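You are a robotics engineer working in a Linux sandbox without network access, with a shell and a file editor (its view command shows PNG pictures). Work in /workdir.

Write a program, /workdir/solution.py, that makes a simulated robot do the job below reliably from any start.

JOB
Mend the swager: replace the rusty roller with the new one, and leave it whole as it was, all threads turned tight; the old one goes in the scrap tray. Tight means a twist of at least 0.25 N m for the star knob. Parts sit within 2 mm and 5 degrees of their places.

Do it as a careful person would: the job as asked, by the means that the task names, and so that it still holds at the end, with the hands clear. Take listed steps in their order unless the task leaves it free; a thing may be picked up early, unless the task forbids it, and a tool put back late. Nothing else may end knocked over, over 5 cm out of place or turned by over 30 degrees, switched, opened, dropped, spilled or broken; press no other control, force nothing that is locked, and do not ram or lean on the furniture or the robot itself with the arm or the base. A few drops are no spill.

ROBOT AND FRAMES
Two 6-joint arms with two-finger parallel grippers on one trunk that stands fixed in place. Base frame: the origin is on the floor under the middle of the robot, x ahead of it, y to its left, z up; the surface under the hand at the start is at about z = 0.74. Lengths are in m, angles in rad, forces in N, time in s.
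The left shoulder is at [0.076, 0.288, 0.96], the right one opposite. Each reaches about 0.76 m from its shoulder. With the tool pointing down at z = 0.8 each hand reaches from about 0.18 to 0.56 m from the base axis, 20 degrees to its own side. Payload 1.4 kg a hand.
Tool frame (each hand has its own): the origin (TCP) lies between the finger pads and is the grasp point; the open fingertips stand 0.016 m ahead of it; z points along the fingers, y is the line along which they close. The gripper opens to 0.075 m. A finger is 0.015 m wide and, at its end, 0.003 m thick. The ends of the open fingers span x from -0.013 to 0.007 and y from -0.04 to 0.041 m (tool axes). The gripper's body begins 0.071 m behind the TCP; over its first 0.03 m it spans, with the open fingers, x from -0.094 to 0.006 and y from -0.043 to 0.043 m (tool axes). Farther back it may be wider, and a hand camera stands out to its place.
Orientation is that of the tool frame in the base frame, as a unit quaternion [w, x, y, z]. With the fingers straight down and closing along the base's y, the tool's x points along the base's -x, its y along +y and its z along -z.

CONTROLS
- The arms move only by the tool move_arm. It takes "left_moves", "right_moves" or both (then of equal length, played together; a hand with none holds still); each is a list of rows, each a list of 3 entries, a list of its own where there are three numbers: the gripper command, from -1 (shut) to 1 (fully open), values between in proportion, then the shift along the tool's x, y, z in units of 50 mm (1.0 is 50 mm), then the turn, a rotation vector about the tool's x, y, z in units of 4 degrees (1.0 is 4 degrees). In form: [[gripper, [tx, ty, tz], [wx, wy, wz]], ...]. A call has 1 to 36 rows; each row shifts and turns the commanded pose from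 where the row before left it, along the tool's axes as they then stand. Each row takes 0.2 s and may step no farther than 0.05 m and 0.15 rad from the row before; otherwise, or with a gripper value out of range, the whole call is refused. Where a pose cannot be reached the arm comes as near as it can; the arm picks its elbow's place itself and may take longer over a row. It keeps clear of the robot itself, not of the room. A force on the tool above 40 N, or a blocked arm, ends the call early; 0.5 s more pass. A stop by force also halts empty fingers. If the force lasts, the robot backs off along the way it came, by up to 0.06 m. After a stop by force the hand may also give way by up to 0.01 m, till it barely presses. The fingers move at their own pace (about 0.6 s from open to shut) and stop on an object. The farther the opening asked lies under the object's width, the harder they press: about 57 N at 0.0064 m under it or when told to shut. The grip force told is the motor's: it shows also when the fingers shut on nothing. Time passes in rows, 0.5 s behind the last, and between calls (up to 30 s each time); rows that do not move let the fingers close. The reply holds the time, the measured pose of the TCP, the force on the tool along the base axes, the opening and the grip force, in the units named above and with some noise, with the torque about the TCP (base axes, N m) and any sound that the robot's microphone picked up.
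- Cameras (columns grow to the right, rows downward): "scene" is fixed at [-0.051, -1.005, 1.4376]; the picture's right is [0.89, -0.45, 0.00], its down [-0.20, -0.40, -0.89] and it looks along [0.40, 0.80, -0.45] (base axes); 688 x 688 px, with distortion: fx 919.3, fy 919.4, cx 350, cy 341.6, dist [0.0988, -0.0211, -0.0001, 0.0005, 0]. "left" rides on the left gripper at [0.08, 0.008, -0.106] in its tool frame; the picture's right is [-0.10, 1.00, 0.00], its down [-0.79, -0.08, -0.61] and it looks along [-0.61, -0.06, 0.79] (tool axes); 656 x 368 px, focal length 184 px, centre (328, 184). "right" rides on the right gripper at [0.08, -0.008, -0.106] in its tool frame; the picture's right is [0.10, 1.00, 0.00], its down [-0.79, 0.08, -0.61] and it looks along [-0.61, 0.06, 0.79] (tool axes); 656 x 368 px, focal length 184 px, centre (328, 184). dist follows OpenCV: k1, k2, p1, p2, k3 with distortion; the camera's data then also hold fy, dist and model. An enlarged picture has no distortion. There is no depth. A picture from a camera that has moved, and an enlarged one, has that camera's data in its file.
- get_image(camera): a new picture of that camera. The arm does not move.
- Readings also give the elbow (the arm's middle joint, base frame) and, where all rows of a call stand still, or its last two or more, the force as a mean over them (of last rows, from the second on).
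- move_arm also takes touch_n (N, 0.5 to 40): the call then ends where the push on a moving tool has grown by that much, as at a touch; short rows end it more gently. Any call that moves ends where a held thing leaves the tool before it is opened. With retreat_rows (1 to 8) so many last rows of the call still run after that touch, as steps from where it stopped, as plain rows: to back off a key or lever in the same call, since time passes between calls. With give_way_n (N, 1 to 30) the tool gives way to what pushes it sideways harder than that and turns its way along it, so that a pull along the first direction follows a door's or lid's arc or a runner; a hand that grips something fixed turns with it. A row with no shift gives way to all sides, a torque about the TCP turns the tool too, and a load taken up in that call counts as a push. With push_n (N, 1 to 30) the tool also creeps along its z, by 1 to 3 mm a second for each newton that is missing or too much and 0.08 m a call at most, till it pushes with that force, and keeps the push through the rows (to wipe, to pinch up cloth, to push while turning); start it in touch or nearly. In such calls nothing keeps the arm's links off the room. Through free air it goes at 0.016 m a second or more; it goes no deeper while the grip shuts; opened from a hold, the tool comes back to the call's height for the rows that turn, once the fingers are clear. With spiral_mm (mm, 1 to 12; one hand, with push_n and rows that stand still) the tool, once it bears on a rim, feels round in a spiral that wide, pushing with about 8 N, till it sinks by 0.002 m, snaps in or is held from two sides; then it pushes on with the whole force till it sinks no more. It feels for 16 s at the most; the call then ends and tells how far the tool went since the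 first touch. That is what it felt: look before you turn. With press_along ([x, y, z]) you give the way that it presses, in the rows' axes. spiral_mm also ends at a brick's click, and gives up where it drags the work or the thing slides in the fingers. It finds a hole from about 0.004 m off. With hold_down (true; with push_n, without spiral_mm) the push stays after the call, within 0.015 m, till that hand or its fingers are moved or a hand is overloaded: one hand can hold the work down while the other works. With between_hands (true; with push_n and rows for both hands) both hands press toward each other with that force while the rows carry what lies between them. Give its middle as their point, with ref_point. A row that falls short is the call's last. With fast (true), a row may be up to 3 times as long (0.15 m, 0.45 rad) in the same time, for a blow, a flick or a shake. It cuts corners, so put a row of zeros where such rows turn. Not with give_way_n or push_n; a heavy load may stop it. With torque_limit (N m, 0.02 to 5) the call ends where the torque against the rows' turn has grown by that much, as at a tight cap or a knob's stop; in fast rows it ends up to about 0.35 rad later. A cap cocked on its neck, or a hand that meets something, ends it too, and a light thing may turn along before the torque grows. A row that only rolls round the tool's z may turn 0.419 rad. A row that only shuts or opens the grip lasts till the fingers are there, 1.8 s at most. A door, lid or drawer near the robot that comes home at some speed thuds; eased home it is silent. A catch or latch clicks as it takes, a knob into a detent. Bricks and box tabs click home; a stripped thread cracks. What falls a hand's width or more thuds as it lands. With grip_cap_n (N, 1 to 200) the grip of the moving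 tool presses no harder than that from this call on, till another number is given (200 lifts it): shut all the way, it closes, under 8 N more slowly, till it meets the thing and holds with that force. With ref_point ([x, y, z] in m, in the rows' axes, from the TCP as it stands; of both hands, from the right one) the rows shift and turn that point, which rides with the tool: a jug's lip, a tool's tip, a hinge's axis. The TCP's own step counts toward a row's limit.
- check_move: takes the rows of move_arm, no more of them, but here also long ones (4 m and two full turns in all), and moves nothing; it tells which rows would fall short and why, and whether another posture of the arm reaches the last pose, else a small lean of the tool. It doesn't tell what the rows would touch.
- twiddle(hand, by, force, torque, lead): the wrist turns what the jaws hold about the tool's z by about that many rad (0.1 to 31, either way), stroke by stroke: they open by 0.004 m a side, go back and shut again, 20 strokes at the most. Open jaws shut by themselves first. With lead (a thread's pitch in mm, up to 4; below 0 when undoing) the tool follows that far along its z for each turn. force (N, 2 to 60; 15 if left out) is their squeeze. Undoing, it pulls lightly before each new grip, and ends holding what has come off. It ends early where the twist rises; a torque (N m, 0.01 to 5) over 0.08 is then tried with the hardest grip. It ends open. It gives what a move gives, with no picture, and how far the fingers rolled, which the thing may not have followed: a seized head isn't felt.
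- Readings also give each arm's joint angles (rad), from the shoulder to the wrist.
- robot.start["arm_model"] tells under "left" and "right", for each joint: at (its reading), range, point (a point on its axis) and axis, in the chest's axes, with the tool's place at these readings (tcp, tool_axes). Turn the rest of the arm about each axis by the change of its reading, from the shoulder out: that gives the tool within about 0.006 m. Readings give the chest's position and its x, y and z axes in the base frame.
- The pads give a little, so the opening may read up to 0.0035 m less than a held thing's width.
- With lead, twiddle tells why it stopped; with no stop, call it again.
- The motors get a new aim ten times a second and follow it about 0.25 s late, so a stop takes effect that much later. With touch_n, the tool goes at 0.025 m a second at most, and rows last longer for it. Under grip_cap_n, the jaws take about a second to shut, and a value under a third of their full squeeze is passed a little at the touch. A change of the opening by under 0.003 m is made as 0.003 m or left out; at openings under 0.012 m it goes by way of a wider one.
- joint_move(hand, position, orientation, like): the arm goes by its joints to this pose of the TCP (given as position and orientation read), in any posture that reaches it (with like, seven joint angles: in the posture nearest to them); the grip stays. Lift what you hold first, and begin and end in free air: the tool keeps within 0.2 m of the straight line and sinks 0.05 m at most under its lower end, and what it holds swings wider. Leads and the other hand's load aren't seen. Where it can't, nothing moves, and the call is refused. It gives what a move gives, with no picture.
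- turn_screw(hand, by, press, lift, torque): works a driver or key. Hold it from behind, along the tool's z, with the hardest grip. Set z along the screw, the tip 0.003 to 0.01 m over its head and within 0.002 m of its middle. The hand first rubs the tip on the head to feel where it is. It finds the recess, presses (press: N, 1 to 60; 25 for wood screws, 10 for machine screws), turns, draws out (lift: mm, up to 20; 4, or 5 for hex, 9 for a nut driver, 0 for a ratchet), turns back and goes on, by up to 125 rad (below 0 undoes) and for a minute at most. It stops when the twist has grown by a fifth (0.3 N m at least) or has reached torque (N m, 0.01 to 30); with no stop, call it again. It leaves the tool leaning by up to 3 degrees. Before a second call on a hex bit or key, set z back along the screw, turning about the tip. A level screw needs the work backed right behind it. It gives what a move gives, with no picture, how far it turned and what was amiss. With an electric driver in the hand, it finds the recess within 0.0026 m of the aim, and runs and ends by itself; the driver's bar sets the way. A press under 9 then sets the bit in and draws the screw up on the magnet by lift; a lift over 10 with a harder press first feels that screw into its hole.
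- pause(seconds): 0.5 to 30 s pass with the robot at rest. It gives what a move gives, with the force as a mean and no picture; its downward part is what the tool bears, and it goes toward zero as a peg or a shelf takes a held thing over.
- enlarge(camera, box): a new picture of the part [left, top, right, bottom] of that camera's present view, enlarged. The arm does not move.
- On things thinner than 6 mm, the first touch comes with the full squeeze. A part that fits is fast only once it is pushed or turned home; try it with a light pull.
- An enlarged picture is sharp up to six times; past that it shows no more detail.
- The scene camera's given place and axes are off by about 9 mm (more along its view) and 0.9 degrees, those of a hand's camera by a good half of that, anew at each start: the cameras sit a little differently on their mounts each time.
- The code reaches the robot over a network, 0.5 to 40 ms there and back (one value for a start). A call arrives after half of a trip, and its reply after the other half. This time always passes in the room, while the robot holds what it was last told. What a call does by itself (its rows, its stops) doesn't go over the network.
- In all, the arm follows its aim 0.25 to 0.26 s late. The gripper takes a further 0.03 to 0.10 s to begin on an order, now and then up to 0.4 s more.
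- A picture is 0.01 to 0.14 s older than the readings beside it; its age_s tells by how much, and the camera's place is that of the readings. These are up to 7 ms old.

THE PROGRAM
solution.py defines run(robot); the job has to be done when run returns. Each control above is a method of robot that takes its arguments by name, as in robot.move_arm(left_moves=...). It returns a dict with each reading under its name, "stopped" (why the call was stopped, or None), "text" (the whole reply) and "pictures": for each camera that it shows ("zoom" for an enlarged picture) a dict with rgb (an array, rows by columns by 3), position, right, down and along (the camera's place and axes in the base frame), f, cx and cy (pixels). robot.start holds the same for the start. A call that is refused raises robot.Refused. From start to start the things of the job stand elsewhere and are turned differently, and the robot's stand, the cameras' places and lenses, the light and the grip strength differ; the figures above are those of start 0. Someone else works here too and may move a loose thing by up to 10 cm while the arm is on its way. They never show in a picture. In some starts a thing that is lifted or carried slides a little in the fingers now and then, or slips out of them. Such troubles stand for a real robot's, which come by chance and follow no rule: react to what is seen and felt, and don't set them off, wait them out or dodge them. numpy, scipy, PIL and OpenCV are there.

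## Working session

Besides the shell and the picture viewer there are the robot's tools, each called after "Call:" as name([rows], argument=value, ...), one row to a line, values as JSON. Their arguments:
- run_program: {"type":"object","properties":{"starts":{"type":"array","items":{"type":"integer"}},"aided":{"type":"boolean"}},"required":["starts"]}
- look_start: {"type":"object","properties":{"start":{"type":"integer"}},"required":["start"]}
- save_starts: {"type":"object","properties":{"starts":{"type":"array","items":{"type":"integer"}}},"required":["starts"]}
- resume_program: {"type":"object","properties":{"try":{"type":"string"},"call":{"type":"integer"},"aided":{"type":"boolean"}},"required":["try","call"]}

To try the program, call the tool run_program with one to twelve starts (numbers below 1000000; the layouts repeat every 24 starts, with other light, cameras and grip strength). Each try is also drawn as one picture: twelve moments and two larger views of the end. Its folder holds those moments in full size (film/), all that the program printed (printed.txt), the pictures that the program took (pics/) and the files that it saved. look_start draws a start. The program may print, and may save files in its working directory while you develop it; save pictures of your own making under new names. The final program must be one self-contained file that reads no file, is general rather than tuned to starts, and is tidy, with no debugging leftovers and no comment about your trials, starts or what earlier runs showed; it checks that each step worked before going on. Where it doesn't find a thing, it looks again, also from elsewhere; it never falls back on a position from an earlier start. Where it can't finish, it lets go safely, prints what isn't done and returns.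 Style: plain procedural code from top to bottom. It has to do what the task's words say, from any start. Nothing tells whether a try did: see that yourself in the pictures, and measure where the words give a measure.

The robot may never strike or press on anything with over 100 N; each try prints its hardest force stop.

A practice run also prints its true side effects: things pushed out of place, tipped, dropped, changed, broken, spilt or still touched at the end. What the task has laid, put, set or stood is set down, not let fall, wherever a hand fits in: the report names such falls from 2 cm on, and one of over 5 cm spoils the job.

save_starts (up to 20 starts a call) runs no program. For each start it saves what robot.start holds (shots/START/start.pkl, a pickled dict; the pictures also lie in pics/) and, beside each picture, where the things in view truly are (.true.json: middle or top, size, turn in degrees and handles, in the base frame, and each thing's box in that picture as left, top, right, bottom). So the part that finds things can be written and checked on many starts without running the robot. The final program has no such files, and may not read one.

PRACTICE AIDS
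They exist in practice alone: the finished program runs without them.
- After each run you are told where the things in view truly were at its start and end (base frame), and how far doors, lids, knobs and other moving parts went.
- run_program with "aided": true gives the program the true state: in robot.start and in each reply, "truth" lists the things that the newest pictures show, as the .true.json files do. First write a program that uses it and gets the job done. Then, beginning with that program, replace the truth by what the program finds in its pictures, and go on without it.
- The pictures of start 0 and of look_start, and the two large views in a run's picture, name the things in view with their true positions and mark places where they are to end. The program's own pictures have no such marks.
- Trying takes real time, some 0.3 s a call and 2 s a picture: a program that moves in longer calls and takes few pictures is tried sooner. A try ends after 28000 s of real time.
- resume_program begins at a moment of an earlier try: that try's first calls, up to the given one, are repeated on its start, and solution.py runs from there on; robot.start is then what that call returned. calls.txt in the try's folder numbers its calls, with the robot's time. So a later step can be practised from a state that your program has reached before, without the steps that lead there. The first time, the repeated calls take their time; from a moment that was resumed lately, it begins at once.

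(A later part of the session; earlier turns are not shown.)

```bash
cd /workdir && cat src/35_plan.py src/40_vision.py
```

```text
# ---------------------------------------------------------------- planning

CELL = 0.0025
MAP_ORIGIN = np.array([-0.7, -0.9])
MAP_SIZE = np.array([480, 720])
STAND = np.array(box((-0.3, 0.172), (-0.44, 0.44), [0.86]))
TILTS = np.arange(0.2, 0.95, 0.1)
STROKE = 2 * np.pi / 3


def corners_of(name, place):
    return apply(place, np.vstack([piece["corners"] for piece in SHAPES[name]]))


def fill(shape, step):
    """Points all over and throughout a shape."""
    points = []
    for piece in shape:
        low, high = piece["corners"].min(0), piece["corners"].max(0)
        grid = np.array(box(*[np.linspace(a, b, int((b - a) / step) + 2) for a, b in zip(low, high)]))
        inside = (grid @ piece["planes"][:, :3].T + piece["planes"][:, 3] < 1e-6).all(1)
        points += [grid[inside], piece["corners"]]
    return np.vstack(points)


FILLED = {name: fill(shape, 0.007) for name, shape in SHAPES.items()}
HAND_BODY = fill([solid(box((12, -98), (-60, 60), (-67, -100)), "black"),
                  solid(box((0, 80), (-16, 16), (-110, -140)), "black"),
                  solid(box((72, 116), (-30, 30), (-100, -145)), "black")], 0.01)


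def hand_points(opening):
    apart = np.array([0, opening / 2, 0])
    return np.vstack([FILLED["finger+"] + apart, FILLED["finger-"] - apart, HAND_BODY])


def cells(points):
    return np.clip(((points[:, :2] - MAP_ORIGIN) / CELL).astype(np.int32), 0, MAP_SIZE - 1)


def height_map(margin, without=None):
    """The height of whatever stands at each spot of the bench or within the margin of it."""
    blocks = [apply(place, piece["corners"]) for name, place in things.items() if name != without
              for piece in SHAPES[name]]
    blocks.append(apply(robot_frame(arms["left"]), STAND))
    heights = np.zeros(MAP_SIZE[::-1], np.float32)
    for corners in sorted(blocks, key=lambda corners: corners[:, 2].max()):
        cv2.fillConvexPoly(heights, cv2.convexHull(cells(corners)), float(corners[:, 2].max()))
    width = 2 * int(margin / CELL) + 1
    return cv2.dilate(heights, cv2.getStructuringElement(cv2.MORPH_ELLIPSE, (width, width)))


def headroom(heights, points):
    """How far the lowest of these points stays above what lies under it."""
    columns, rows = cells(points).T
    return (points[:, 2] - heights[rows, columns]).min()


def strain(arm, tool):
    """How awkward a pose is for the arm: a nearly stretched elbow trembles. Infinite if out of reach."""
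    target = inverse(robot_frame(arm)) @ tool
    swing = heading(target[:3, 3] - arm["points"][0])
    roll = wrapped(hand_angles(target)[1] - swing)
    seed = [-arm["sign"] * swing, 0.5, 1.4, 0.9, np.pi / 2, arm["sign"] * roll]
    joints = joints_for(arm, target, seed, chain, 8) if abs(roll) < 1.85 else None
    if joints is None or joints[2] < 0.6 or np.abs(joints - arm["range"].T).min() < 0.1:
        return np.inf
    return 4 * max(0, 1.2 - joints[2]) ** 2 + max(0, joints[2] - 2.2) ** 2 + 0.12 * roll ** 2


def grasp_at(name, tilt):
    """A part's pose in the tool's frame when it is held with this tilt of the hand."""
    return inverse(hand_pose(PARTS[name]["grip"] + [0, 0, 0.004 * np.sin(tilt)], 0, tilt))


def opening_for(name):
    return PARTS[name]["width"] + 0.016


def headings(name, place):
    """The headings from which a part at this place looks the same."""
    period = PARTS[name]["period"] or np.pi / 12
    return wrapped(heading(place[:, 0]) + np.arange(0, 2 * np.pi - 0.01, period))


def on_post(place):
    x, y, z = place[:3, 3]
    return z > 0.03 and abs(y) < 0.1 and np.hypot(x, wrapped(y, POST_SPACING)) < 0.005


def clear_height(name, place):
    """How far a part has to rise from a place to come free."""
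    return max(PARTS[name]["top"] - place[2, 3], 0) + 0.01 if on_post(place) else 0.02


def best_pose(arm, name, grasp, place, maps):
    """The cost and the tool pose of the easiest way to hold a part at a place with this grasp."""
    points, best = hand_points(opening_for(name)), (np.inf, None)
    threaded = name == "knob" and name in mounted
    for yaw in headings(name, place):
        tool = yawed(place[:3, 3], yaw) @ inverse(grasp)
        if abs(wrapped(yaw - bearing(arm, place[:3, 3]))) > (0.6 if threaded else 1.8):
            continue
        hand = np.maximum(apply(tool, points), [-1, -1, 0])
        touching = [headroom(heights, hand) < -0.001 for heights in maps]
        if not touching[0]:
            cost = 0.5 * touching[1] + 0.25 * touching[2] + strain(arm, raised(tool, clear_height(name, place)))
            if cost < best[0] and strain(arm, tool) < np.inf:
                best = cost, tool
    if threaded:
        ends = [yawed([0, 0, 0.125], bearing(arm, np.zeros(3)) + way * STROKE / 2) for way in (1, -1)]
        return best[0] + sum(strain(arm, end @ inverse(grasp)) for end in ends), best[1]
    return best


def maps_for(name):
    return [height_map(margin, name) for margin in (0.003, 0.008, 0.016)]


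def plan(name, source, goal=None):
    """The cost, arm and tool pose of the easiest way to take a part so that it can go to a goal."""
    maps, best = maps_for(name), (np.inf, None, None)
    for tilt in sorted(TILTS, key=lambda tilt: abs(tilt - 0.4)):
        for side in arms:
            grasp, cost = grasp_at(name, tilt), 3 * (tilt - 0.35) ** 2 + 0.3 * (side == "right")
            if cost < best[0]:
                taking, tool = best_pose(arms[side], name, grasp, source, maps)
                cost += taking
            if cost < best[0] and goal is not None:
                cost += best_pose(arms[side], name, grasp, goal, maps)[0]
            if cost < best[0]:
                best = cost, arms[side], tool
    return best


def parking_places(arm, name, goal):
    """Free places on the bench in front of the leaflet.

    The rollers only change hands and go near their goal; other parts leave that room free.
    """
    free = cv2.distanceTransform((height_map(0, name) == 0).astype(np.uint8), cv2.DIST_L2, 5) * CELL
    rated = []
    for spot in np.array(box(np.arange(-0.2, 0.021, 0.02), np.arange(-0.48, 0.481, 0.02), [0])):
        sideways = abs(spot[1] - robot_frame(arm)[1, 3])
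        for offset in (0, -0.5, 0.5, -1, 1, -1.5, 1.5) if name == "bar" else (0,):
            place = yawed(spot, bearing(arm, spot) + offset)
            points = apply(place, FILLED[name][::3])
            columns, rows = cells(points).T
            room = free[rows, columns].min()
            if room > 0.026 and -0.225 < points[:, 0].min() and points[:, 0].max() < 0.06 and (
                    np.abs(points[:, 1]).max() < 0.5 and sideways < 0.47):
                rating = norm(spot - goal[:3, 3]) if "roller" in name else -sideways
                rated.append((rating + 3 * max(0, 0.04 - room) + 0.02 * abs(offset), len(rated), place))
    return [place for _, _, place in sorted(rated)]


def parking_pose(arm, name, grasp, goal):
    """A tool pose that stands a part on the bench where it can be fetched for its goal."""
    maps, places = maps_for(name), parking_places(arm, name, goal)
    for limit in (0.25, 1.5):
        for place in places:
            cost, tool = best_pose(arm, name, grasp, place, maps)
            if cost < limit and plan(name, tool @ grasp, goal)[1]:
                return tool
    raise Trouble("there is no room on the bench for the " + name)


def travel(arm, target):
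    """Takes the hand to a pose in free air, arching over whatever stands in the way."""
    arm["aim"] = arm["joints"]
    start = aimed_pose(arm)
    ends = np.array([np.r_[tip, wrapped(yaw), tilt] for tip, yaw, tilt in map(hand_angles, (start, target))])
    count = int(max(norm(ends[1, :3] - ends[0, :3]) / 0.03, np.abs(ends[1, 3:] - ends[0, 3:]).max() / 0.12)) + 2
    path = [hand_pose(stage[:3], *stage[3:]) for stage in np.linspace(*ends, count)]
    points = hand_points(arm["width"])
    if arm["held"]:
        points = np.vstack([points, apply(arm["grasp"], FILLED[arm["held"]])])
    heights = np.maximum(height_map(0.015), 0.03)
    lifts = np.array([max(0.012 - headroom(heights, apply(tool, points)), 0) for tool in path])
    lifts = np.minimum(np.maximum.accumulate(lifts), np.maximum.accumulate(lifts[::-1])[::-1])
    lifts = np.maximum(lifts, np.maximum(np.r_[lifts[1:], 0], np.r_[0, lifts[:-1]]))
    path = [raised(tool, lift) for tool, lift in zip(path, lifts)]
    if follow(arm, line(start, path[0], 0.02) + path[1:] + line(path[-1], target, 0.015)):
        raise Trouble("the %s hand met something on its way" % arm["side"])


# ---------------------------------------------------------------- seeing

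def project(view, points):
    return points[..., :2] / points[..., 2:] * view["f"] + view["centre"]


def rays(view, pixels):
    return np.c_[(pixels - view["centre"]) / view["f"], np.ones(len(pixels))]


def solids_in(view):
    return [(name, piece, place) for name, place in view["poses"].items() for piece in SHAPES[name]]


def cast(solids, directions):
    """For each ray from the camera: the depth and the index (or -1) of the first solid it meets."""
    depth, first = np.full(len(directions), np.inf), np.full(len(directions), -1)
    lengths = (directions ** 2).sum(1)
    for index, (_, piece, place) in enumerate(solids):
        middle = apply(place, piece["middle"])
        near = np.nonzero(middle @ middle - (directions @ middle) ** 2 / lengths < piece["radius"] ** 2)[0]
        normals = piece["planes"][:, :3] @ place[:3, :3].T
        slant = directions[near] @ normals.T + 1e-12
        crossing = (normals @ place[:3, 3] - piece["planes"][:, 3]) / slant
        enter = np.where(slant < 0, crossing, -np.inf).max(1)
        hit = (enter < np.where(slant > 0, crossing, np.inf).min(1)) & (enter > 0) & (enter < depth[near])
        depth[near[hit]], first[near[hit]] = enter[hit], index
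    return depth, first


def sketch(view, step):
    """A coarse drawing of the expected view: its pixels, and the name and colour seen at each."""
    height, width = view["rgb"].shape[:2]
    pixels = np.dstack(np.meshgrid(np.arange(step // 2, width, step), np.arange(step // 2, height, step)))
    solids = solids_in(view)
    first = cast(solids, rays(view, pixels.reshape(-1, 2)))[1].reshape(pixels.shape[:2])
    return (pixels, np.array([name for name, _, _ in solids] + [""])[first],
            np.array([piece["colour"] for _, piece, _ in solids] + [0])[first])


def on_level(view, pixels, height):
    """Where the rays through these pixels meet a level plane."""
    directions = rays(view, pixels) @ view["eye"][:3, :3].T
    reach = (height - view["eye"][2, 3]) / np.minimum(directions[:, 2], -1e-3)
    return view["eye"][:3, 3] + directions * reach[:, None]


def likeness(features, colour):
    """How well pixels fit a colour, from 0 to 1."""
    inside = np.minimum(features - RANGES[colour, :, 0], RANGES[colour, :, 1] - features)
    return np.clip(inside / 0.1 + 0.5, 0, 1).min(-1)


def balance(view):
    """Expresses the picture's colours relative to the bare bench in it."""
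    smooth = cv2.GaussianBlur(view["rgb"].astype(np.float32), (0, 0), 0.8)
    pixels, names, _ = sketch(view, 8)
    samples = smooth[pixels[..., 1], pixels[..., 0]].reshape(-1, 3)
    grey = (np.ptp(samples, axis=1) < 0.25 * samples.max(1)) & (samples.max(1) > 30)
    near = norm(on_level(view, pixels.reshape(-1, 2), 0) - view["eye"][:3, 3], axis=1) < 0.45
    bench = grey & near & (names.ravel() == "")
    usable = next((samples[chosen] for chosen in (bench, grey) if chosen.sum() > 40), samples[:, [1, 1, 1]])
    view["smooth"] = smooth / np.maximum(np.median(usable, axis=0), 1)
    red, green, blue = cv2.split(view["smooth"] + np.float32(0.04))
    view["features"] = np.dstack([np.log(red / green), np.log(green / blue),
                                  np.maximum(red, np.maximum(green, blue))])


def expect(view, arm):
    """Fills in where the camera should see each thing."""
    tool = inverse(arm["mount"])
    view["eye"] = tool_pose(arm) @ arm["mount"]
    view["poses"] = {name: inverse(view["eye"]) @ place for name, place in things.items()}
    view["poses"].update({"finger+": tool @ pose([0, arm["width"] / 2, 0]), "palm": tool,
                          "finger-": tool @ pose([0, -arm["width"] / 2, 0])})
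    if arm["held"]:
        view["poses"][arm["held"]] = tool @ arm["grasp"]


def photograph(arm, points=None, margin=12):
    """A picture from the hand's camera, enlarged to take in the given points."""
    size = arm["lens"]["size"]
    if points is None:
        picture = arm["robot"].get_image(camera=arm["side"])["pictures"][arm["side"]]
    else:
        ahead = apply(inverse(tool_pose(arm) @ arm["mount"]), points)
        ahead[:, 2] = np.maximum(ahead[:, 2], 0.02)
        pixels = project(arm["lens"], ahead)
        low, high = np.clip(pixels.min(0) - margin, 0, size), np.clip(pixels.max(0) + margin, 0, size)
        span = size * np.clip(((high - low) / size).max(), 0.2, 0.99)
        corner = np.clip((low + high - span) / 2, 0, size - span)
        frame = [int(value) for value in np.r_[corner, corner + span]]
        picture = arm["robot"].enlarge(camera=arm["side"], box=frame)["pictures"]["zoom"]
    view = {"rgb": picture["rgb"], "f": picture["f"], "centre": np.array([picture["cx"], picture["cy"]]) - 0.5}
    expect(view, arm)
    balance(view)
    return view


def outline(view, names):
    """Points along the visible outlines of these things, with outward normals and colours."""
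    solids, size, found = solids_in(view), np.array(view["rgb"].shape[1::-1]), [np.zeros((0, 6))]
    for index, (name, piece, place) in enumerate(solids):
        if name not in names or HUES[piece["colour"]] == "steel":
            continue
        facing = piece["sides"] @ inverse(place)[:, 3] > 0
        ends = apply(place, piece["corners"])[piece["edges"][facing[:, 0] != facing[:, 1]]]
        ends = ends[(ends[:, :, 2] > 0.02).all(1)]
        lengths = norm(project(view, ends[:, 1]) - project(view, ends[:, 0]), axis=1)
        along = np.arange(2, lengths.sum(), 4.0)
        edge = np.searchsorted(np.cumsum(lengths), along)
        share = ((np.cumsum(lengths)[edge] - along) / lengths[edge])[:, None]
        first, second = ends[edge, 0], ends[edge, 1]
        share = share * second[:, 2:] / (share * second[:, 2:] + (1 - share) * first[:, 2:])
        across = np.cross(first, second)
        across *= -np.sign(across @ apply(place, piece["middle"]))[:, None]
        normals = across[:, :2] / norm(across[:, :2], axis=1)[:, None]
        found.append(np.c_[share * first + (1 - share) * second, normals, np.full(len(edge), index)])
    found = np.vstack(found)
    pixels = project(view, found[:, :3])
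    found = found[((pixels > 4) & (pixels < size - 5)).all(1)]
    pixels, normals, index = project(view, found[:, :3]), found[:, 3:5], found[:, 5].astype(int)
    colours = np.array([piece["colour"] for _, piece, _ in solids] + [0])
    inner = cast(solids, rays(view, pixels - 0.4 * normals))[1]
    depth, outer = cast(solids, rays(view, pixels + 2.0 * normals))
    seen = (inner == index) & (depth > found[:, 2] - 0.004) & (colours[inner] != colours[outer])
    return {"points": found[seen, :3], "pixels": pixels[seen], "normals": normals[seen],
            "names": np.array([name for name, _, _ in solids])[index[seen]],
            "inner": colours[inner[seen]], "outer": colours[outer[seen]]}


def find_edges(view, marks, reach):
    """For each outline point: the offset along its normal to the likeliest edge, and a rating.

    A glossy thing turns grey toward its outline, so its colour also counts a little way in.
    """
    steps = np.arange(-reach - 9, reach + 4)
    spots = (marks["pixels"][:, None] + steps[:, None] * marks["normals"][:, None]).astype(np.float32)
    profile = cv2.remap(view["smooth"], spots, None, cv2.INTER_CUBIC, borderMode=cv2.BORDER_REPLICATE)
    features = cv2.remap(view["features"], spots, None, cv2.INTER_NEAREST, borderMode=cv2.BORDER_REPLICATE)
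    inner, outer = (likeness(features, marks[side][:, None]) for side in ("inner", "outer"))
    at = np.arange(2 * reach + 1) + 9
    before, here, after = (norm(profile[:, at + k + 1] - profile[:, at + k - 1], axis=2) for k in (-1, 0, 1))
    within = np.maximum(0.5 * (inner[:, at - 3] + inner[:, at - 2]), 0.25 * (inner[:, at - 9] + inner[:, at - 6]))
    beyond = (inner[:, at + 2] + inner[:, at + 3]) / 2
    backdrop = (outer[:, at + 2] + outer[:, at + 3]) / 2
    change = within - beyond * (1 - 0.7 * backdrop)
    rating = ((here >= before) & (here > after)) * np.clip(change, 0, 1) * (0.5 + 0.5 * backdrop)
    rating = rating * here / (here + 0.12)
    best = (rating * np.exp(-(steps[at] / reach) ** 2)).argmax(1)
    before, here, after, rating = (values[np.arange(len(best)), best] for values in (before, here, after, rating))
    fraction = 0.5 * (before - after) / np.minimum(before - 2 * here + after, -1e-6)
    return steps[at][best] + np.clip(fraction, -0.5, 0.5), rating


def fit(view, groups, reaches=(10, 6, 4, 3, 2)):
    """Moves things in the view until their outlines lie on the picture's edges.

    Each group is (names, spread): its things move together, in the axes of the first of them,
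    by about the spread (three shifts and three turns). Returns, for each point of the outlines,
    whether it was found and how it moves with the first group; and the information gained on
    that group's pose.
    """
    names = {name for members, _ in groups for name in members}
    prior = 1 / np.concatenate([spread for _, spread in groups]) ** 2
    total = np.zeros(len(prior))
    for reach in reaches:
        marks = outline(view, names)
        if len(marks["points"]) < 8:
            return np.zeros(1, bool), np.zeros((1, 6)), np.zeros((6, 6))
        offsets, rating = find_edges(view, marks, reach)
        points, normals = marks["points"], marks["normals"]
        push = view["f"] / points[:, 2:] * np.c_[normals, -(normals * points[:, :2]).sum(1) / points[:, 2]]
        slope = []
        for members, _ in groups:
            frame = view["poses"][members[0]]
            both = np.c_[push @ frame[:3, :3], np.cross(points - frame[:3, 3], push) @ frame[:3, :3]]
            slope.append(both * np.isin(marks["names"], members)[:, None])
        slope, step = np.hstack(slope), np.zeros(len(prior))
        for width in (0.6, 0.4, 0.25, 0.25, 0.25):
            weight = rating / (1 + ((offsets - slope @ step) / (width * reach)) ** 2)
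            firmness = slope.T @ (slope * weight[:, None]) + np.diag(prior)
            step = np.linalg.solve(firmness, slope.T @ (weight * offsets) - prior * total)
        total += step
        for (members, _), six in zip(groups, step.reshape(-1, 6)):
            frame = view["poses"][members[0]]
            change = frame @ twist(six) @ inverse(frame)
            view["poses"].update({name: change @ view["poses"][name] for name in members})
    found = (rating > 0.1) & (np.abs(offsets - slope @ step) < 1.3)
    return found, slope[:, :6], inverse(inverse(firmness)[:6, :6]) - np.diag(prior[:6])


def slide_onto(view, names, span):
    """Shifts these things across the view, by up to span pixels, to where their colours are."""
    step = 6
    pixels, seen, colours = sketch(view, step)
    features, border, match = view["features"][pixels[..., 1], pixels[..., 0]], span // step + 1, 0
    for colour in np.unique(colours[np.isin(seen, names)]):
        if HUES[colour] not in ("steel", "white"):
            wanted = np.isin(seen, names) & (colours == colour)
            hue = HUES.index("black") if HUES[colour] == "dark" else colour
            picture = (likeness(features, hue) - 0.3) * (wanted | (colours != colour))
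            picture = np.pad(picture, border).astype(np.float32)
            match = match + cv2.matchTemplate(picture, wanted.astype(np.float32), cv2.TM_CCORR)
    if np.ndim(match):
        shift = (np.array(np.unravel_index(match.argmax(), match.shape))[::-1] - border) * step
        depth = np.mean([apply(view["poses"][name], SHAPES[name][0]["middle"])[2] for name in names])
        change = pose(np.r_[shift * depth / view["f"], 0])
        view["poses"].update({name: change @ view["poses"][name] for name in names})


def spread(across, up, tip, spin):
    """A spread for fit, from millimetres and degrees."""
    return np.r_[np.array([across, across, up]) / 1000, np.radians([tip, tip, spin])] + 1e-6


def patches(view, colour, smallest, unexplained=None):
    """The pixels of each patch of a colour, the largest first."""
    mask = likeness(view["features"], HUES.index(colour)) > 0.5
    if unexplained is not None:
        mask &= unexplained
    mask = cv2.morphologyEx(mask.astype(np.uint8), cv2.MORPH_OPEN, np.ones((2, 2), np.uint8))
    _, labels, stats, _ = cv2.connectedComponentsWithStats(cv2.dilate(mask, np.ones((5, 5), np.uint8)))
    found = [np.argwhere((labels == k) & (mask > 0))[:, ::-1]
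             for k in 1 + np.argsort(-stats[1:, cv2.CC_STAT_AREA])[:8]]
    return [pixels for pixels in found if len(pixels) >= smallest]


def long_axis(points):
    return heading(np.linalg.eigh(np.cov(points[:, :2].T))[1][:, 1])
```

```bash
cd /workdir && cat src/50_survey.py
```

```text
# ---------------------------------------------------------------- getting the bearings

# Hand poses (x, y, z, yaw, tilt) that overlook the bench; the first is where an idle hand waits.
LOOKOUTS = [(0.27, 0.40, 1.0, 0.0, 0.1), (0.30, 0.14, 1.0, -0.35, 0.3), (0.44, 0.30, 1.0, -0.6, 0.3),
            (0.44, 0.08, 0.99, -0.3, 0.5)]
COLOUR_OF = {name: HUES[shape[0]["colour"]] for name, shape in SHAPES.items()}
TELLTALE = {**COLOUR_OF, "knob": "deep red", "tray": "deep red", "spacer": "black", "disc": "bright white",
            "collar": "orange", "new roller": "yellow"}


def assembly(side):
    """Where the swager's parts sit when the rusty roller is on this side (+1 or -1)."""
    y = side * POST_SPACING
    return {"black roller": pose([0, -y, 0.040]), "far collar": pose([0, -y, 0.064]),
            "rusty roller": pose([0, y, 0.040]), "collar": pose([0, y, 0.064]),
            "disc": pose([0, 0, 0.040]), "spacer": pose([0, 0, 0.083]),
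            "bar": yawed([0, 0, 0.0978], np.pi / 2), "knob": pose([0, 0, 0.1078])}


def robot_pose(arm, x, y, z, yaw, tilt):
    """A hand pose given in the robot's frame, mirrored for the right arm."""
    return robot_frame(arm) @ hand_pose(np.array([x, arm["sign"] * y, z]), arm["sign"] * yaw, tilt)


def fit_fingers(view, width):
    """The tool's pose as the camera sees it, and the share of the fingers' outline that agrees."""
    tips = [((name,), np.array([1e-6, 2e-4, 1e-6, 1e-6, 1e-6, 1e-6])) for name in GRIPPER[:2]]
    expected, best = dict(view["poses"]), (0.0, None)
    for shift in box((0, -0.008, 0.008), (0, -0.008, 0.008), (0, -0.008, 0.008)):
        view["poses"].update({name: pose(shift) @ expected[name] for name in GRIPPER})
        slide_onto(view, GRIPPER[:2], 30)
        view["poses"]["palm"] = view["poses"]["finger+"] @ pose([0, -width / 2, 0])
        found = fit(view, [(GRIPPER[::-1], spread(8, 8, 0.25, 0.25))] + tips, (28, 24, 16, 10, 6, 4, 3, 2))[0]
        if found.mean() > best[0]:
            best = found.mean(), view["poses"]["palm"]
        if best[0] > 0.85:
            break
    return best


def calibrate_camera(arm):
    """Finds the camera's place on the hand from its view of the fingers."""
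    for x, y in ((0.27, 0.30), (0.28, 0.38), (0.27, 0.22)):
        go(arm, robot_pose(arm, x, y, 0.92, 0.1, -0.1), 0.04)
        view = photograph(arm, apply(tool_pose(arm), [[0, -0.06, -0.02], [0, 0.06, -0.02], [0, 0, 0.03]]), 20)
        share, tool = fit_fingers(view, arm["width"])
        if share > 0.68:
            arm["mount"] = inverse(tool)
            return
    raise Trouble("the %s camera does not see its fingers" % arm["side"])


def sight_swager(arm, view, rough=False):
    """Measures the hand's true pose against the swager and corrects the arm's errors."""
    fixed = ["base"] + sorted(mounted - {"knob"})
    groups = [(fixed, spread(30, 30, 6, 6) if rough else spread(4, 4, 1.5, 1.5))]
    groups += [([name], spread(0.4, 0.15, 0.1, 0.3)) for name in fixed[1:]]
    if rough:
        slide_onto(view, ["base"] + list(mounted), 60)
    found, _, firmness = fit(view, groups, (20, 14, 10, 6, 4, 3, 2) if rough else (10, 6, 4, 3, 2))
    if found.mean() < 0.55 or len(found) < 40:
        expect(view, arm)
        return not rough and sight_swager(arm, view, True)
    tool = inverse(view["poses"]["base"]) @ inverse(arm["mount"])
    lever = -np.eye(6)
    lever[:3, 3:] = np.cross(np.eye(3), tool[:3, 3]).T
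    blur = np.diag(spread(0.15, 0.15, 0.05, 0.05) ** 2)
    weight = 0.3 * lever.T @ firmness @ lever
    learn_errors(arm, tool, np.linalg.solve(np.eye(6) + weight @ blur, weight))
    expect(view, arm)
    return True


def sight(arm):
    if not sight_swager(arm, photograph(arm, swager_corners())):
        raise Trouble("the swager is not to be made out")


def swager_corners():
    return np.array(mirrored([(0.056, 0.04, 0.01), (0.03, 0.112, 0.01), (0.016, 0.096, 0.11), (0.02, 0.02, 0.135)]))


def find_swager(arm):
    """Finds the swager by its blue base and yellow bar, and ties the arm to the swager's frame."""
    for y, yaw in ((0.14, -0.35), (0.05, -0.6), (0.25, 0.0)):
        go(arm, robot_pose(arm, 0.29, y, 1.0, yaw, 0.3), 0.04)
        known = dict(things)
        things.clear()
        view = photograph(arm)
        things.update(known)
        blue = [on_level(view, pixels, 0.025).mean(0) for pixels in patches(view, "blue", 150)]
        for pixels in patches(view, "yellow", 150):
            bar = on_level(view, pixels, 0.105)
            yaw = wrapped(long_axis(bar) - np.pi / 2, np.pi)
            along = bar[:, :2] @ [-np.sin(yaw), np.cos(yaw)]
            middle = np.median(bar, axis=0) + np.array([-np.sin(yaw), np.cos(yaw), 0]) * (
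                np.percentile(along, [1, 99]).mean() - np.median(along))
            if np.ptp(along) < 0.13 or not any(norm((middle - b)[:2]) < 0.09 for b in blue):
                continue
            before = arm["errors"].copy()
            arm["errors"][:6] = gap(np.eye(4), inverse(yawed(middle * [1, 1, 0], yaw)) @ twist(before[:6]))
            close = photograph(arm, swager_corners(), 25)
            if sight_swager(arm, close, True):
                return close
            arm["errors"] = before
    raise Trouble("the swager was not found")


def coverage(view, name, colour):
    """The share of a thing's expected pixels that have this colour, and their number."""
    pixels, names, colours = sketch(view, 4)
    chosen = pixels[(names == name) & (colours != HUES.index("steel"))]
    fitting = likeness(view["features"][chosen[:, 1], chosen[:, 0]], HUES.index(colour))
    return fitting.sum() / max(len(chosen), 1), len(chosen)


def rest(arm):
    home = robot_pose(arm, *LOOKOUTS[0])
    if norm(gap(aimed_pose(arm), home)) > 0.05:
        travel(arm, home)


def give_room(arm):
    rest(arms["right" if arm["side"] == "left" else "left"])


def measure(view, name, leeway, starts):
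    """Fits one thing to the view from several starts and keeps the best; rates it from 0 to 1.

    The rating is the share of the outline that was found. For things with straight sides, it is
    cut where the missing part is what would pin them in one direction, as the bar's ends do.
    """
    best = (0.0, view["poses"][name])
    for start in starts:
        view["poses"][name] = start
        found, slope, _ = fit(view, [([name], leeway)], (28, 20, 14, 10, 6, 4, 3, 2))
        rating = found.mean() * (len(found) >= 35)
        if rating and name in ("bar", "tray"):
            across = slope[:, :2]
            pinned = inverse(across.T @ across + 1e-3 * np.eye(2)) @ across[found].T @ across[found]
            rating = min(rating, 1.6 * np.linalg.eigvals(pinned).real.min())
        if rating > best[0] + 0.03:
            best = rating, view["poses"][name]
        if best[0] > 0.8:
            break
    view["poses"][name] = best[1]
    return best[0]


def variants(view, name, expected, doubt):
    """Poses to start a fit from: as expected, turned, and slid on the level to where its colour is."""
    eye, middle = view["eye"], SHAPES[name][0]["middle"]
    for yaw in {"knob": (0, 0.35, -0.35), "tray": (0, 0.3, -0.3, 0.6, -0.6, 1, -1, 1.57)}.get(name, (0,)):
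        place = expected @ yawed([0, 0, 0], yaw)
        yield inverse(eye) @ place
        view["poses"][name] = inverse(eye) @ place
        slide_onto(view, [name], int((0.02 + doubt) * view["f"] / max(view["poses"][name][2, 3], 0.05)))
        centre = apply(place, middle)
        shift = on_level(view, project(view, apply(view["poses"][name], [middle])), centre[2])[0] - centre
        yield inverse(eye) @ pose(shift) @ place


def recognise(view, name, doubt):
    """The place of a thing that stands upright near where the view expects it; None if it doesn't."""
    expected = view["eye"] @ view["poses"][name]
    if expected[2, 3] < 0.025:
        expected = at_height(expected, 0.002)
    leeway = spread(1000 * doubt, 1.5 + 200 * doubt, 0.5 + 40 * doubt, 15 * (name in ("knob", "tray", "bar")))
    rating = measure(view, name, leeway, variants(view, name, expected, doubt))
    rating *= 0.6 + 0.4 * coverage(view, name, COLOUR_OF[name])[0]
    seen = view["eye"] @ view["poses"][name]
    if rating < 0.53 or abs(seen[2, 3] - expected[2, 3]) > 0.01 + 0.4 * doubt:
        return None
    return yawed(seen[:3, 3], heading(seen[:, 0]))


def look_at(arm, name, guess, doubt=0.01):
    """Looks closely at where a thing should be standing; notes its place if it is there."""
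    before, things[name] = things.get(name), guess
    seen = recognise(photograph(arm, corners_of(name, guess), 12 + 1200 * doubt), name, doubt)
    things[name] = before if seen is None else seen
    if things[name] is None:
        del things[name]
    return seen is not None


def guesses(view, name):
    """Places on the bench where patches of a thing's colour lie that nothing else accounts for."""
    if "drawn" not in view:
        view["drawn"] = sketch(view, 2)[1]
    alike = [other for other in view["poses"] if other != name and (
        TELLTALE[other] == TELLTALE[name] or other in mounted or other in GRIPPER)]
    known = cv2.resize(np.isin(view["drawn"], alike).astype(np.uint8), view["rgb"].shape[1::-1])
    size = np.ptp(corners_of(name, np.eye(4)), axis=0)
    found = []
    for pixels in patches(view, TELLTALE[name], 20, cv2.dilate(known, np.ones((7, 7), np.uint8)) == 0):
        points = on_level(view, pixels, size[2] / 2)
        (x, y), sides, angle = cv2.minAreaRect(points[:, :2].astype(np.float32))
        yaw = np.radians(angle + 90 * (sides[1] > sides[0]))
        if -0.26 < x < 0.3 and abs(y) < 0.65 and 0.4 * size[0] < max(sides) < 1.5 * size[0] + 3 * size[2]:
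            found.append((abs(np.log(max(sides) / size[0])), len(found), yawed([x, y, 0], yaw)))
    return [place for _, _, place in sorted(found)[:3]]


def scrapped():
    """Whether the rusty roller lies inside the tray."""
    known = {**lost, **things}
    if "rusty roller" not in known:
        return False
    return (np.abs((inverse(known["tray"]) @ known["rusty roller"])[:3, 3]) < (0.065, 0.05, 0.03)).all()


def review(arm):
    """Notes the new places of loose things near the hand that have been moved; tells if there are any."""
    view, changed = photograph(arm), False
    for name in ("new roller", *STACK) + (() if scrapped() else ("tray", "rusty roller")):
        if name in things and things[name][2, 3] < 0.025 and coverage(view, name, TELLTALE[name])[0] < 0.6:
            before = things[name]
            places = [guess for guess in guesses(view, name)
                      if 0.03 < apart(guess, before) < 0.14 and apart(guess, tool_pose(arm)) < 0.22]
            if any(look_at(arm, name, guess, 0.025) for guess in places):
                changed = changed or apart(things[name], before) > 0.02
    return changed


def found_on_post(arm, name):
    """Looks whether a part that was lost near its post has stayed on it or dropped back onto it."""
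    if name not in seats or apart(lost[name], seats[name]) > 0.04:
        return False
    if not sight_swager(arm, photograph(arm, swager_corners())):
        return False
    seat = seats[name]
    for height in (seat[2, 3], THREAD_START if name == "knob" else PARTS[name]["edge"]):
        if look_at(arm, name, at_height(seat, height), 0.005):
            highest = THREAD_START if name == "knob" else seat[2, 3]
            if apart(things[name], seat) < 0.004 and things[name][2, 3] < highest + 0.0035:
                mounted.add(name)
                things[name] = things[name] if name == "knob" else seat
            return True
    return False


def search(name):
    """Looks for a lost thing, from where the hands are and then from one lookout after another."""
    last = lost[name]
    for lookout in [None] + LOOKOUTS:
        for arm in sorted(arms.values(), key=lambda arm: apart(tool_pose(arm), last)):
            if lookout:
                give_room(arm)
                travel(arm, robot_pose(arm, *lookout))
            places = sorted(guesses(photograph(arm), name), key=lambda guess: apart(guess, last))
            if found_on_post(arm, name) or any(look_at(arm, name, guess, 0.025) for guess in places):
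                del lost[name]
                return
    raise Trouble("the %s was not found" % name)


def get_bearings():
    """Calibrates both hands, finds the swager and sees on which side its rusty roller is."""
    mounted.update(assembly(1))
    things.update(assembly(1), base=np.eye(4))
    for arm in arms.values():
        tool = tool_pose(arm)
        go(arm, at_height(tool, max(tool[2, 3], 0.19)), 0.04)
        calibrate_camera(arm)
    rust = {1: 0.0, -1: 0.0}
    for arm in (arms["right"], arms["left"]):
        view = find_swager(arm)
        rust[1] += np.prod(coverage(view, "rusty roller", "rust"))
        rust[-1] += np.prod(coverage(view, "black roller", "rust"))
        go(arm, robot_pose(arm, *LOOKOUTS[0]), 0.04)
    side = max(rust, key=rust.get)
    seats.update(assembly(side))
    things.update(seats)
    seats["new roller"] = seats["rusty roller"]
    lost.update({"tray": pose([0, -side, 0]), "new roller": pose([0, side, 0])})
```

```bash
cd /workdir && cat src/60_parts.py
```

```text
# ---------------------------------------------------------------- taking and leaving parts

def look_at_held(arm):
    """Measures how the part lies in the fingers, where it may have slid or swivelled."""
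    name = arm["held"]
    view = photograph(arm, corners_of(name, held_pose(arm)), 16)
    expected, spin = view["poses"][name], 0.012 * (PARTS[name]["period"] > 0) + 1e-6
    rating = measure(view, name, np.array([0.0015, 0.0003, 0.0015, 0.012, 0.035, spin]), [expected])
    seen = view["poses"][name]
    if rating < 0.72:
        shifts = [(0, 0), (0, -1), (1, 0), (-1, 0), (0, 1), (2, 0), (-2, 0), (0, -2)]
        starts = [expected @ pose([0.006 * x, 0, 0.006 * z]) for x, z in shifts]
        wider = measure(view, name, np.array([0.005, 0.0003, 0.005, 0.012, 0.17, spin]), starts)
        if wider > rating + 0.1:
            rating, seen = wider, view["poses"][name]
    if rating > 0.55:
        arm["grasp"] = arm["mount"] @ seen
    return rating


def approach(name, goal):
    """Brings an open hand round a part, after a last look at it; returns the arm."""
    for _ in range(4):
        planned = things[name]
        _, arm, tool = plan(name, planned, goal)
        if arm is None:
            raise Trouble("no hand can take the " + name)
        give_room(arm)
        arm["opening"] = opening_for(name)
        above = corners_of(name, planned)[:, 2].max() + 0.022 - hand_angles(tool)[0][2]
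        travel(arm, raised(tool, above))
        if on_post(planned):
            sight(arm)
        elif review(arm):
            continue
        if (name == "knob" or name not in mounted) and not look_at(arm, name, planned):
            raise Astray(name, "is not where it was")
        if apart(things[name], planned) < 0.015:
            _, yaw, tilt = hand_angles(tool)
            period = PARTS[name]["period"]
            yaw += wrapped(heading(things[name][:, 0]) - yaw, period) if period else 0
            things[name] = yawed(things[name][:3, 3], yaw)
            tool = things[name] @ inverse(grasp_at(name, tilt))
            arm["aim"] = arm["joints"]
            settle(arm, raised(tool, above - 0.012), 0.0028)
            go(arm, raised(tool, 0.002), 0.01)
            if settle(arm, tool, 0.0012):
                return arm
            rise(arm, above)
    raise Trouble("the hand does not get round the " + name)


def grip(arm, name):
    """Shuts the fingers and checks that they hold the part."""
    set_fingers(arm, 0)
    if not -0.004 < arm["width"] - PARTS[name]["width"] < 0.002:
        set_fingers(arm, max(opening_for(name), arm["width"] + 0.01))
        raise Astray(name, "is not between the fingers")


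def pick(name, goal):
    """Takes a part off its post or off the bench; returns the arm that holds it."""
    arm = approach(name, goal)
    grip(arm, name)
    if name == "knob" and name in mounted:
        unscrew_knob(arm)
    place = things.pop(name)
    mounted.discard(name)
    arm["held"], arm["grasp"] = name, inverse(tool_pose(arm)) @ place
    arm["grasp"][1, 3] = 0
    go(arm, raised(aimed_pose(arm), clear_height(name, place) + 0.006), 0.008)
    for _ in range(4):
        look_at_held(arm)
        if not on_post(place) or held_pose(arm)[2, 3] > PARTS[name]["top"] + 0.003:
            return arm
        go(arm, raised(aimed_pose(arm), 0.012), 0.005)
    raise Trouble("the %s sticks on its post" % name)


def let_go(arm, name, place):
    """Eases off, opens the fingers and lifts the hand clear of the part at this place."""
    arm["held"], things[name] = None, place
    rise(arm, -0.001)
    set_fingers(arm, opening_for(name))
    top = max(corners_of(name, place)[:, 2].max(), PARTS[name]["top"] - 0.03 if on_post(place) else 0)
    go(arm, raised(aimed_pose(arm), top + 0.026 - hand_angles(aimed_pose(arm))[0][2]), 0.012)


def set_down(arm, place):
    """Lowers the held part from above until it stands at a place, and leaves it there."""
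    name = arm["held"]
    look_at_held(arm)
    arm["aim"] = arm["joints"]
    go(arm, raised(place, 0.008) @ inverse(arm["grasp"]), 0.01)
    for _ in range(8):
        if sink(arm, 0.005) < 0.002:
            break
    stands = held_pose(arm)
    if abs(stands[2, 3] - place[2, 3]) > 0.018:
        raise Trouble("the %s does not come to rest where it should" % name)
    let_go(arm, name, yawed([*stands[:2, 3], place[2, 3]], heading(stands[:, 0])))


def park(arm, goal):
    """Stands the held part on a free place of the bench."""
    name = arm["held"]
    for _ in range(3):
        place = parking_pose(arm, name, arm["grasp"], goal) @ arm["grasp"]
        travel(arm, raised(place, 0.05) @ inverse(arm["grasp"]))
        if not review(arm):
            break
    set_down(arm, place)
    if not look_at(arm, name, things[name], 0.006):
        raise Astray(name, "does not stand where it was put")


def aim_at(arm, goal):
    """The goal of the held part, turned to the heading that suits the arm best."""
    name = arm["held"]
    tool = best_pose(arm, name, arm["grasp"], goal, maps_for(name))[1]
    if tool is None:
        raise Trouble("the %s cannot be brought to its place" % name)
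    return tool @ arm["grasp"]


def scrap(arm):
    """Stands the held roller in the middle of the tray."""
    for _ in range(4):
        place = aim_at(arm, at_height(things["tray"], 0.004))
        travel(arm, raised(place, 0.07) @ inverse(arm["grasp"]))
        if not look_at(arm, "tray", things["tray"], 0.015):
            lost["tray"] = things.pop("tray")
            search("tray")
        elif apart(things["tray"], place) < 0.025:
            set_down(arm, pose(things["tray"][:3, 3] + [0, 0, 0.004], place[:3, :3]))
            look_at(arm, "rusty roller", things["rusty roller"], 0.006)
            return
    raise Trouble("the hand does not get over the tray")


# ---------------------------------------------------------------- putting parts on their posts

def line_up(arm, seat, height, tolerance):
    """Holds the part at a height over its seat, measured against the swager."""
    target = at_height(seat, height)
    look_at_held(arm)
    for _ in range(4):
        sight(arm)
        if norm(gap(held_pose(arm), target) * [1, 1, 0.25, 0.04, 0.04, 0.04]) < tolerance:
            break
        settle(arm, target @ inverse(arm["grasp"]), 0.6 * tolerance)


def stir(arm, seat, width):
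    """Circles a part that has caught on its post in toward the middle; returns how far it sinks.

    The touch stays light, since the soft arm cannot drag the part against more friction.
    """
    before = tool_pose(arm)
    centred = at_height(seat, held_pose(arm)[2, 3] - 0.001) @ inverse(arm["grasp"])
    middle = moved(aimed_pose(arm), gap(before, centred))
    coil = [turn([0, 0, k * np.pi / 4]) @ [radius, 0, 0] for k, radius in enumerate(np.linspace(width, 0.002, 32))]
    follow(arm, [pose(shift) @ middle for shift in coil] + [middle])
    return before[2, 3] - tool_pose(arm)[2, 3]


def slide_down(arm, seat, edge):
    """Lowers the held part past an edge of its post; tells whether it is seen to reach the seat."""
    caught, stirs = False, 0
    for _ in range(36):
        height = held_pose(arm)[2, 3]
        stride = 0.003 if height > edge - 0.003 else np.clip(height - seat[2, 3] + 0.002, 0.003, 0.014)
        sunk = stir(arm, seat, 0.005 + 0.0012 * stirs) if caught else sink(arm, stride)
        stirs += caught
        caught = sunk < 0.001 and height < edge + 0.003
        if caught or height - sunk < seat[2, 3] + 0.001:
            sight(arm)
            if held_pose(arm)[2, 3] < seat[2, 3] + 0.003:
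                return apart(held_pose(arm), seat) < 0.004
        if caught and stirs > 2 or tool_pose(arm)[2, 3] - aimed_pose(arm)[2, 3] > 0.028:
            break
    return False


def mount(arm, seat):
    """Slides the held part down its post; the knob goes as far as the start of its thread."""
    name = arm["held"]
    seat, top, edge = aim_at(arm, seat), PARTS[name]["top"], PARTS[name]["edge"]
    if name == "knob":
        seat = at_height(seat, THREAD_START)
    travel(arm, at_height(seat, top + 0.014) @ inverse(arm["grasp"]))
    allowance = np.zeros(3)
    for _ in range(5):
        if edge < top:
            line_up(arm, seat, top + 0.009, 0.003)
        line_up(arm, pose(allowance) @ seat, edge + 0.006, 0.001)
        if slide_down(arm, seat, edge):
            break
        allowance[:2] = np.clip(allowance[:2] + 0.6 * gap(held_pose(arm), seat)[:2], -0.0015, 0.0015)
        rise(arm, top + 0.018 - held_pose(arm)[2, 3])
    else:
        raise Trouble("the %s does not go onto its post" % name)
    mounted.add(name)
    let_go(arm, name, seat)


# ---------------------------------------------------------------- the knob's thread

def swing(arm, end, lift, stride=0.14, **options):
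    """Turns the gripped knob to the heading end, pulling or pushing it lightly by lift."""
    start, before = raised(aimed_pose(arm), lift), hand_angles(tool_pose(arm))[1]
    angle = wrapped(end - hand_angles(start)[1])
    path = [yawed([0, 0, PITCH * a / (2 * np.pi)], a) @ start
            for a in np.linspace(0, angle, int(abs(angle) / stride) + 2)]
    stopped = follow(arm, path + path[-1:], **options)
    after = hand_angles(tool_pose(arm))[1]
    height = things["knob"][2, 3] + PITCH * wrapped(after - before) / (2 * np.pi)
    things["knob"] = yawed([0, 0, max(height, seats["knob"][2, 3])], after)
    if abs(arm["width"] - PARTS["knob"]["width"]) > 0.003:
        raise Astray("knob", "has twisted out of the fingers")
    return stopped


def regrip_knob(arm, angle, tilt):
    """Opens the fingers, swings them round the knob by an angle and shuts them again."""
    rise(arm, 0)
    set_fingers(arm, opening_for("knob") + 0.006)
    arm["aim"] = arm["joints"]
    tip, yaw = apply(things["knob"], PARTS["knob"]["grip"]), heading(things["knob"][:, 0])
    follow(arm, [hand_pose(tip, yaw + part_way, tilt) for part_way in np.linspace(0, angle, 17)[1:]])
    grip(arm, "knob")


def unscrew_knob(arm):
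    """Turns the gripped knob stroke by stroke under a light pull until it comes off."""
    done.clear()
    end, tilt = bearing(arm, np.zeros(3)) + STROKE / 2, hand_angles(tool_pose(arm))[2]
    for _ in range(36):
        level = tool_pose(arm)[2, 3]
        swing(arm, end, 0.013)
        if tool_pose(arm)[2, 3] > level + 0.003:
            go(arm, raised(aimed_pose(arm), 0.008))
            if tool_pose(arm)[2, 3] > level + 0.007:
                things["knob"] = raised(things["knob"], tool_pose(arm)[2, 3] - level)
                return
        regrip_knob(arm, -STROKE, tilt)
    raise Trouble("the knob does not come off")


def pull_tight(arm, drag):
    """Turns the knob on in small steps; tells whether its twist rose far enough beyond the drag."""
    for step in range(14):
        swing(arm, hand_angles(aimed_pose(arm))[1] - 0.03, 0)
        if arm["torque"][2] > drag + TIGHTENING_TORQUE:
            return True
        if step >= 4 and arm["torque"][2] < drag + 0.12:
            break
    return False


def screw_on_knob(arm):
    """Turns the gripped knob down its thread until it is tight, and sees that it sits on the bar."""
    end, tilt = bearing(arm, np.zeros(3)) - STROKE / 2, hand_angles(tool_pose(arm))[2]
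    bottom, drags = seats["knob"][2, 3], [0.0]
    for stroke in range(40):
        stride = 0.07 if things["knob"][2, 3] < bottom + 0.0013 else 0.14
        if not swing(arm, end, -0.003 * (stroke > 0), stride, torque_limit=0.22):
            drags.append(arm["torque"][2])
            regrip_knob(arm, STROKE, tilt)
        elif pull_tight(arm, np.clip(np.median(drags), 0, 0.25)):
            break
    else:
        raise Trouble("the knob does not come tight")
    let_go(arm, "knob", things["knob"])
    sight(arm)
    if not look_at(arm, "knob", things["knob"], 0.003):
        raise Astray("knob", "is not seen on its stud")
    if things["knob"][2, 3] > bottom + 0.0035:
        pick("knob", None)
        raise Trouble("the knob jammed on its thread")
    done.add("tight")
```

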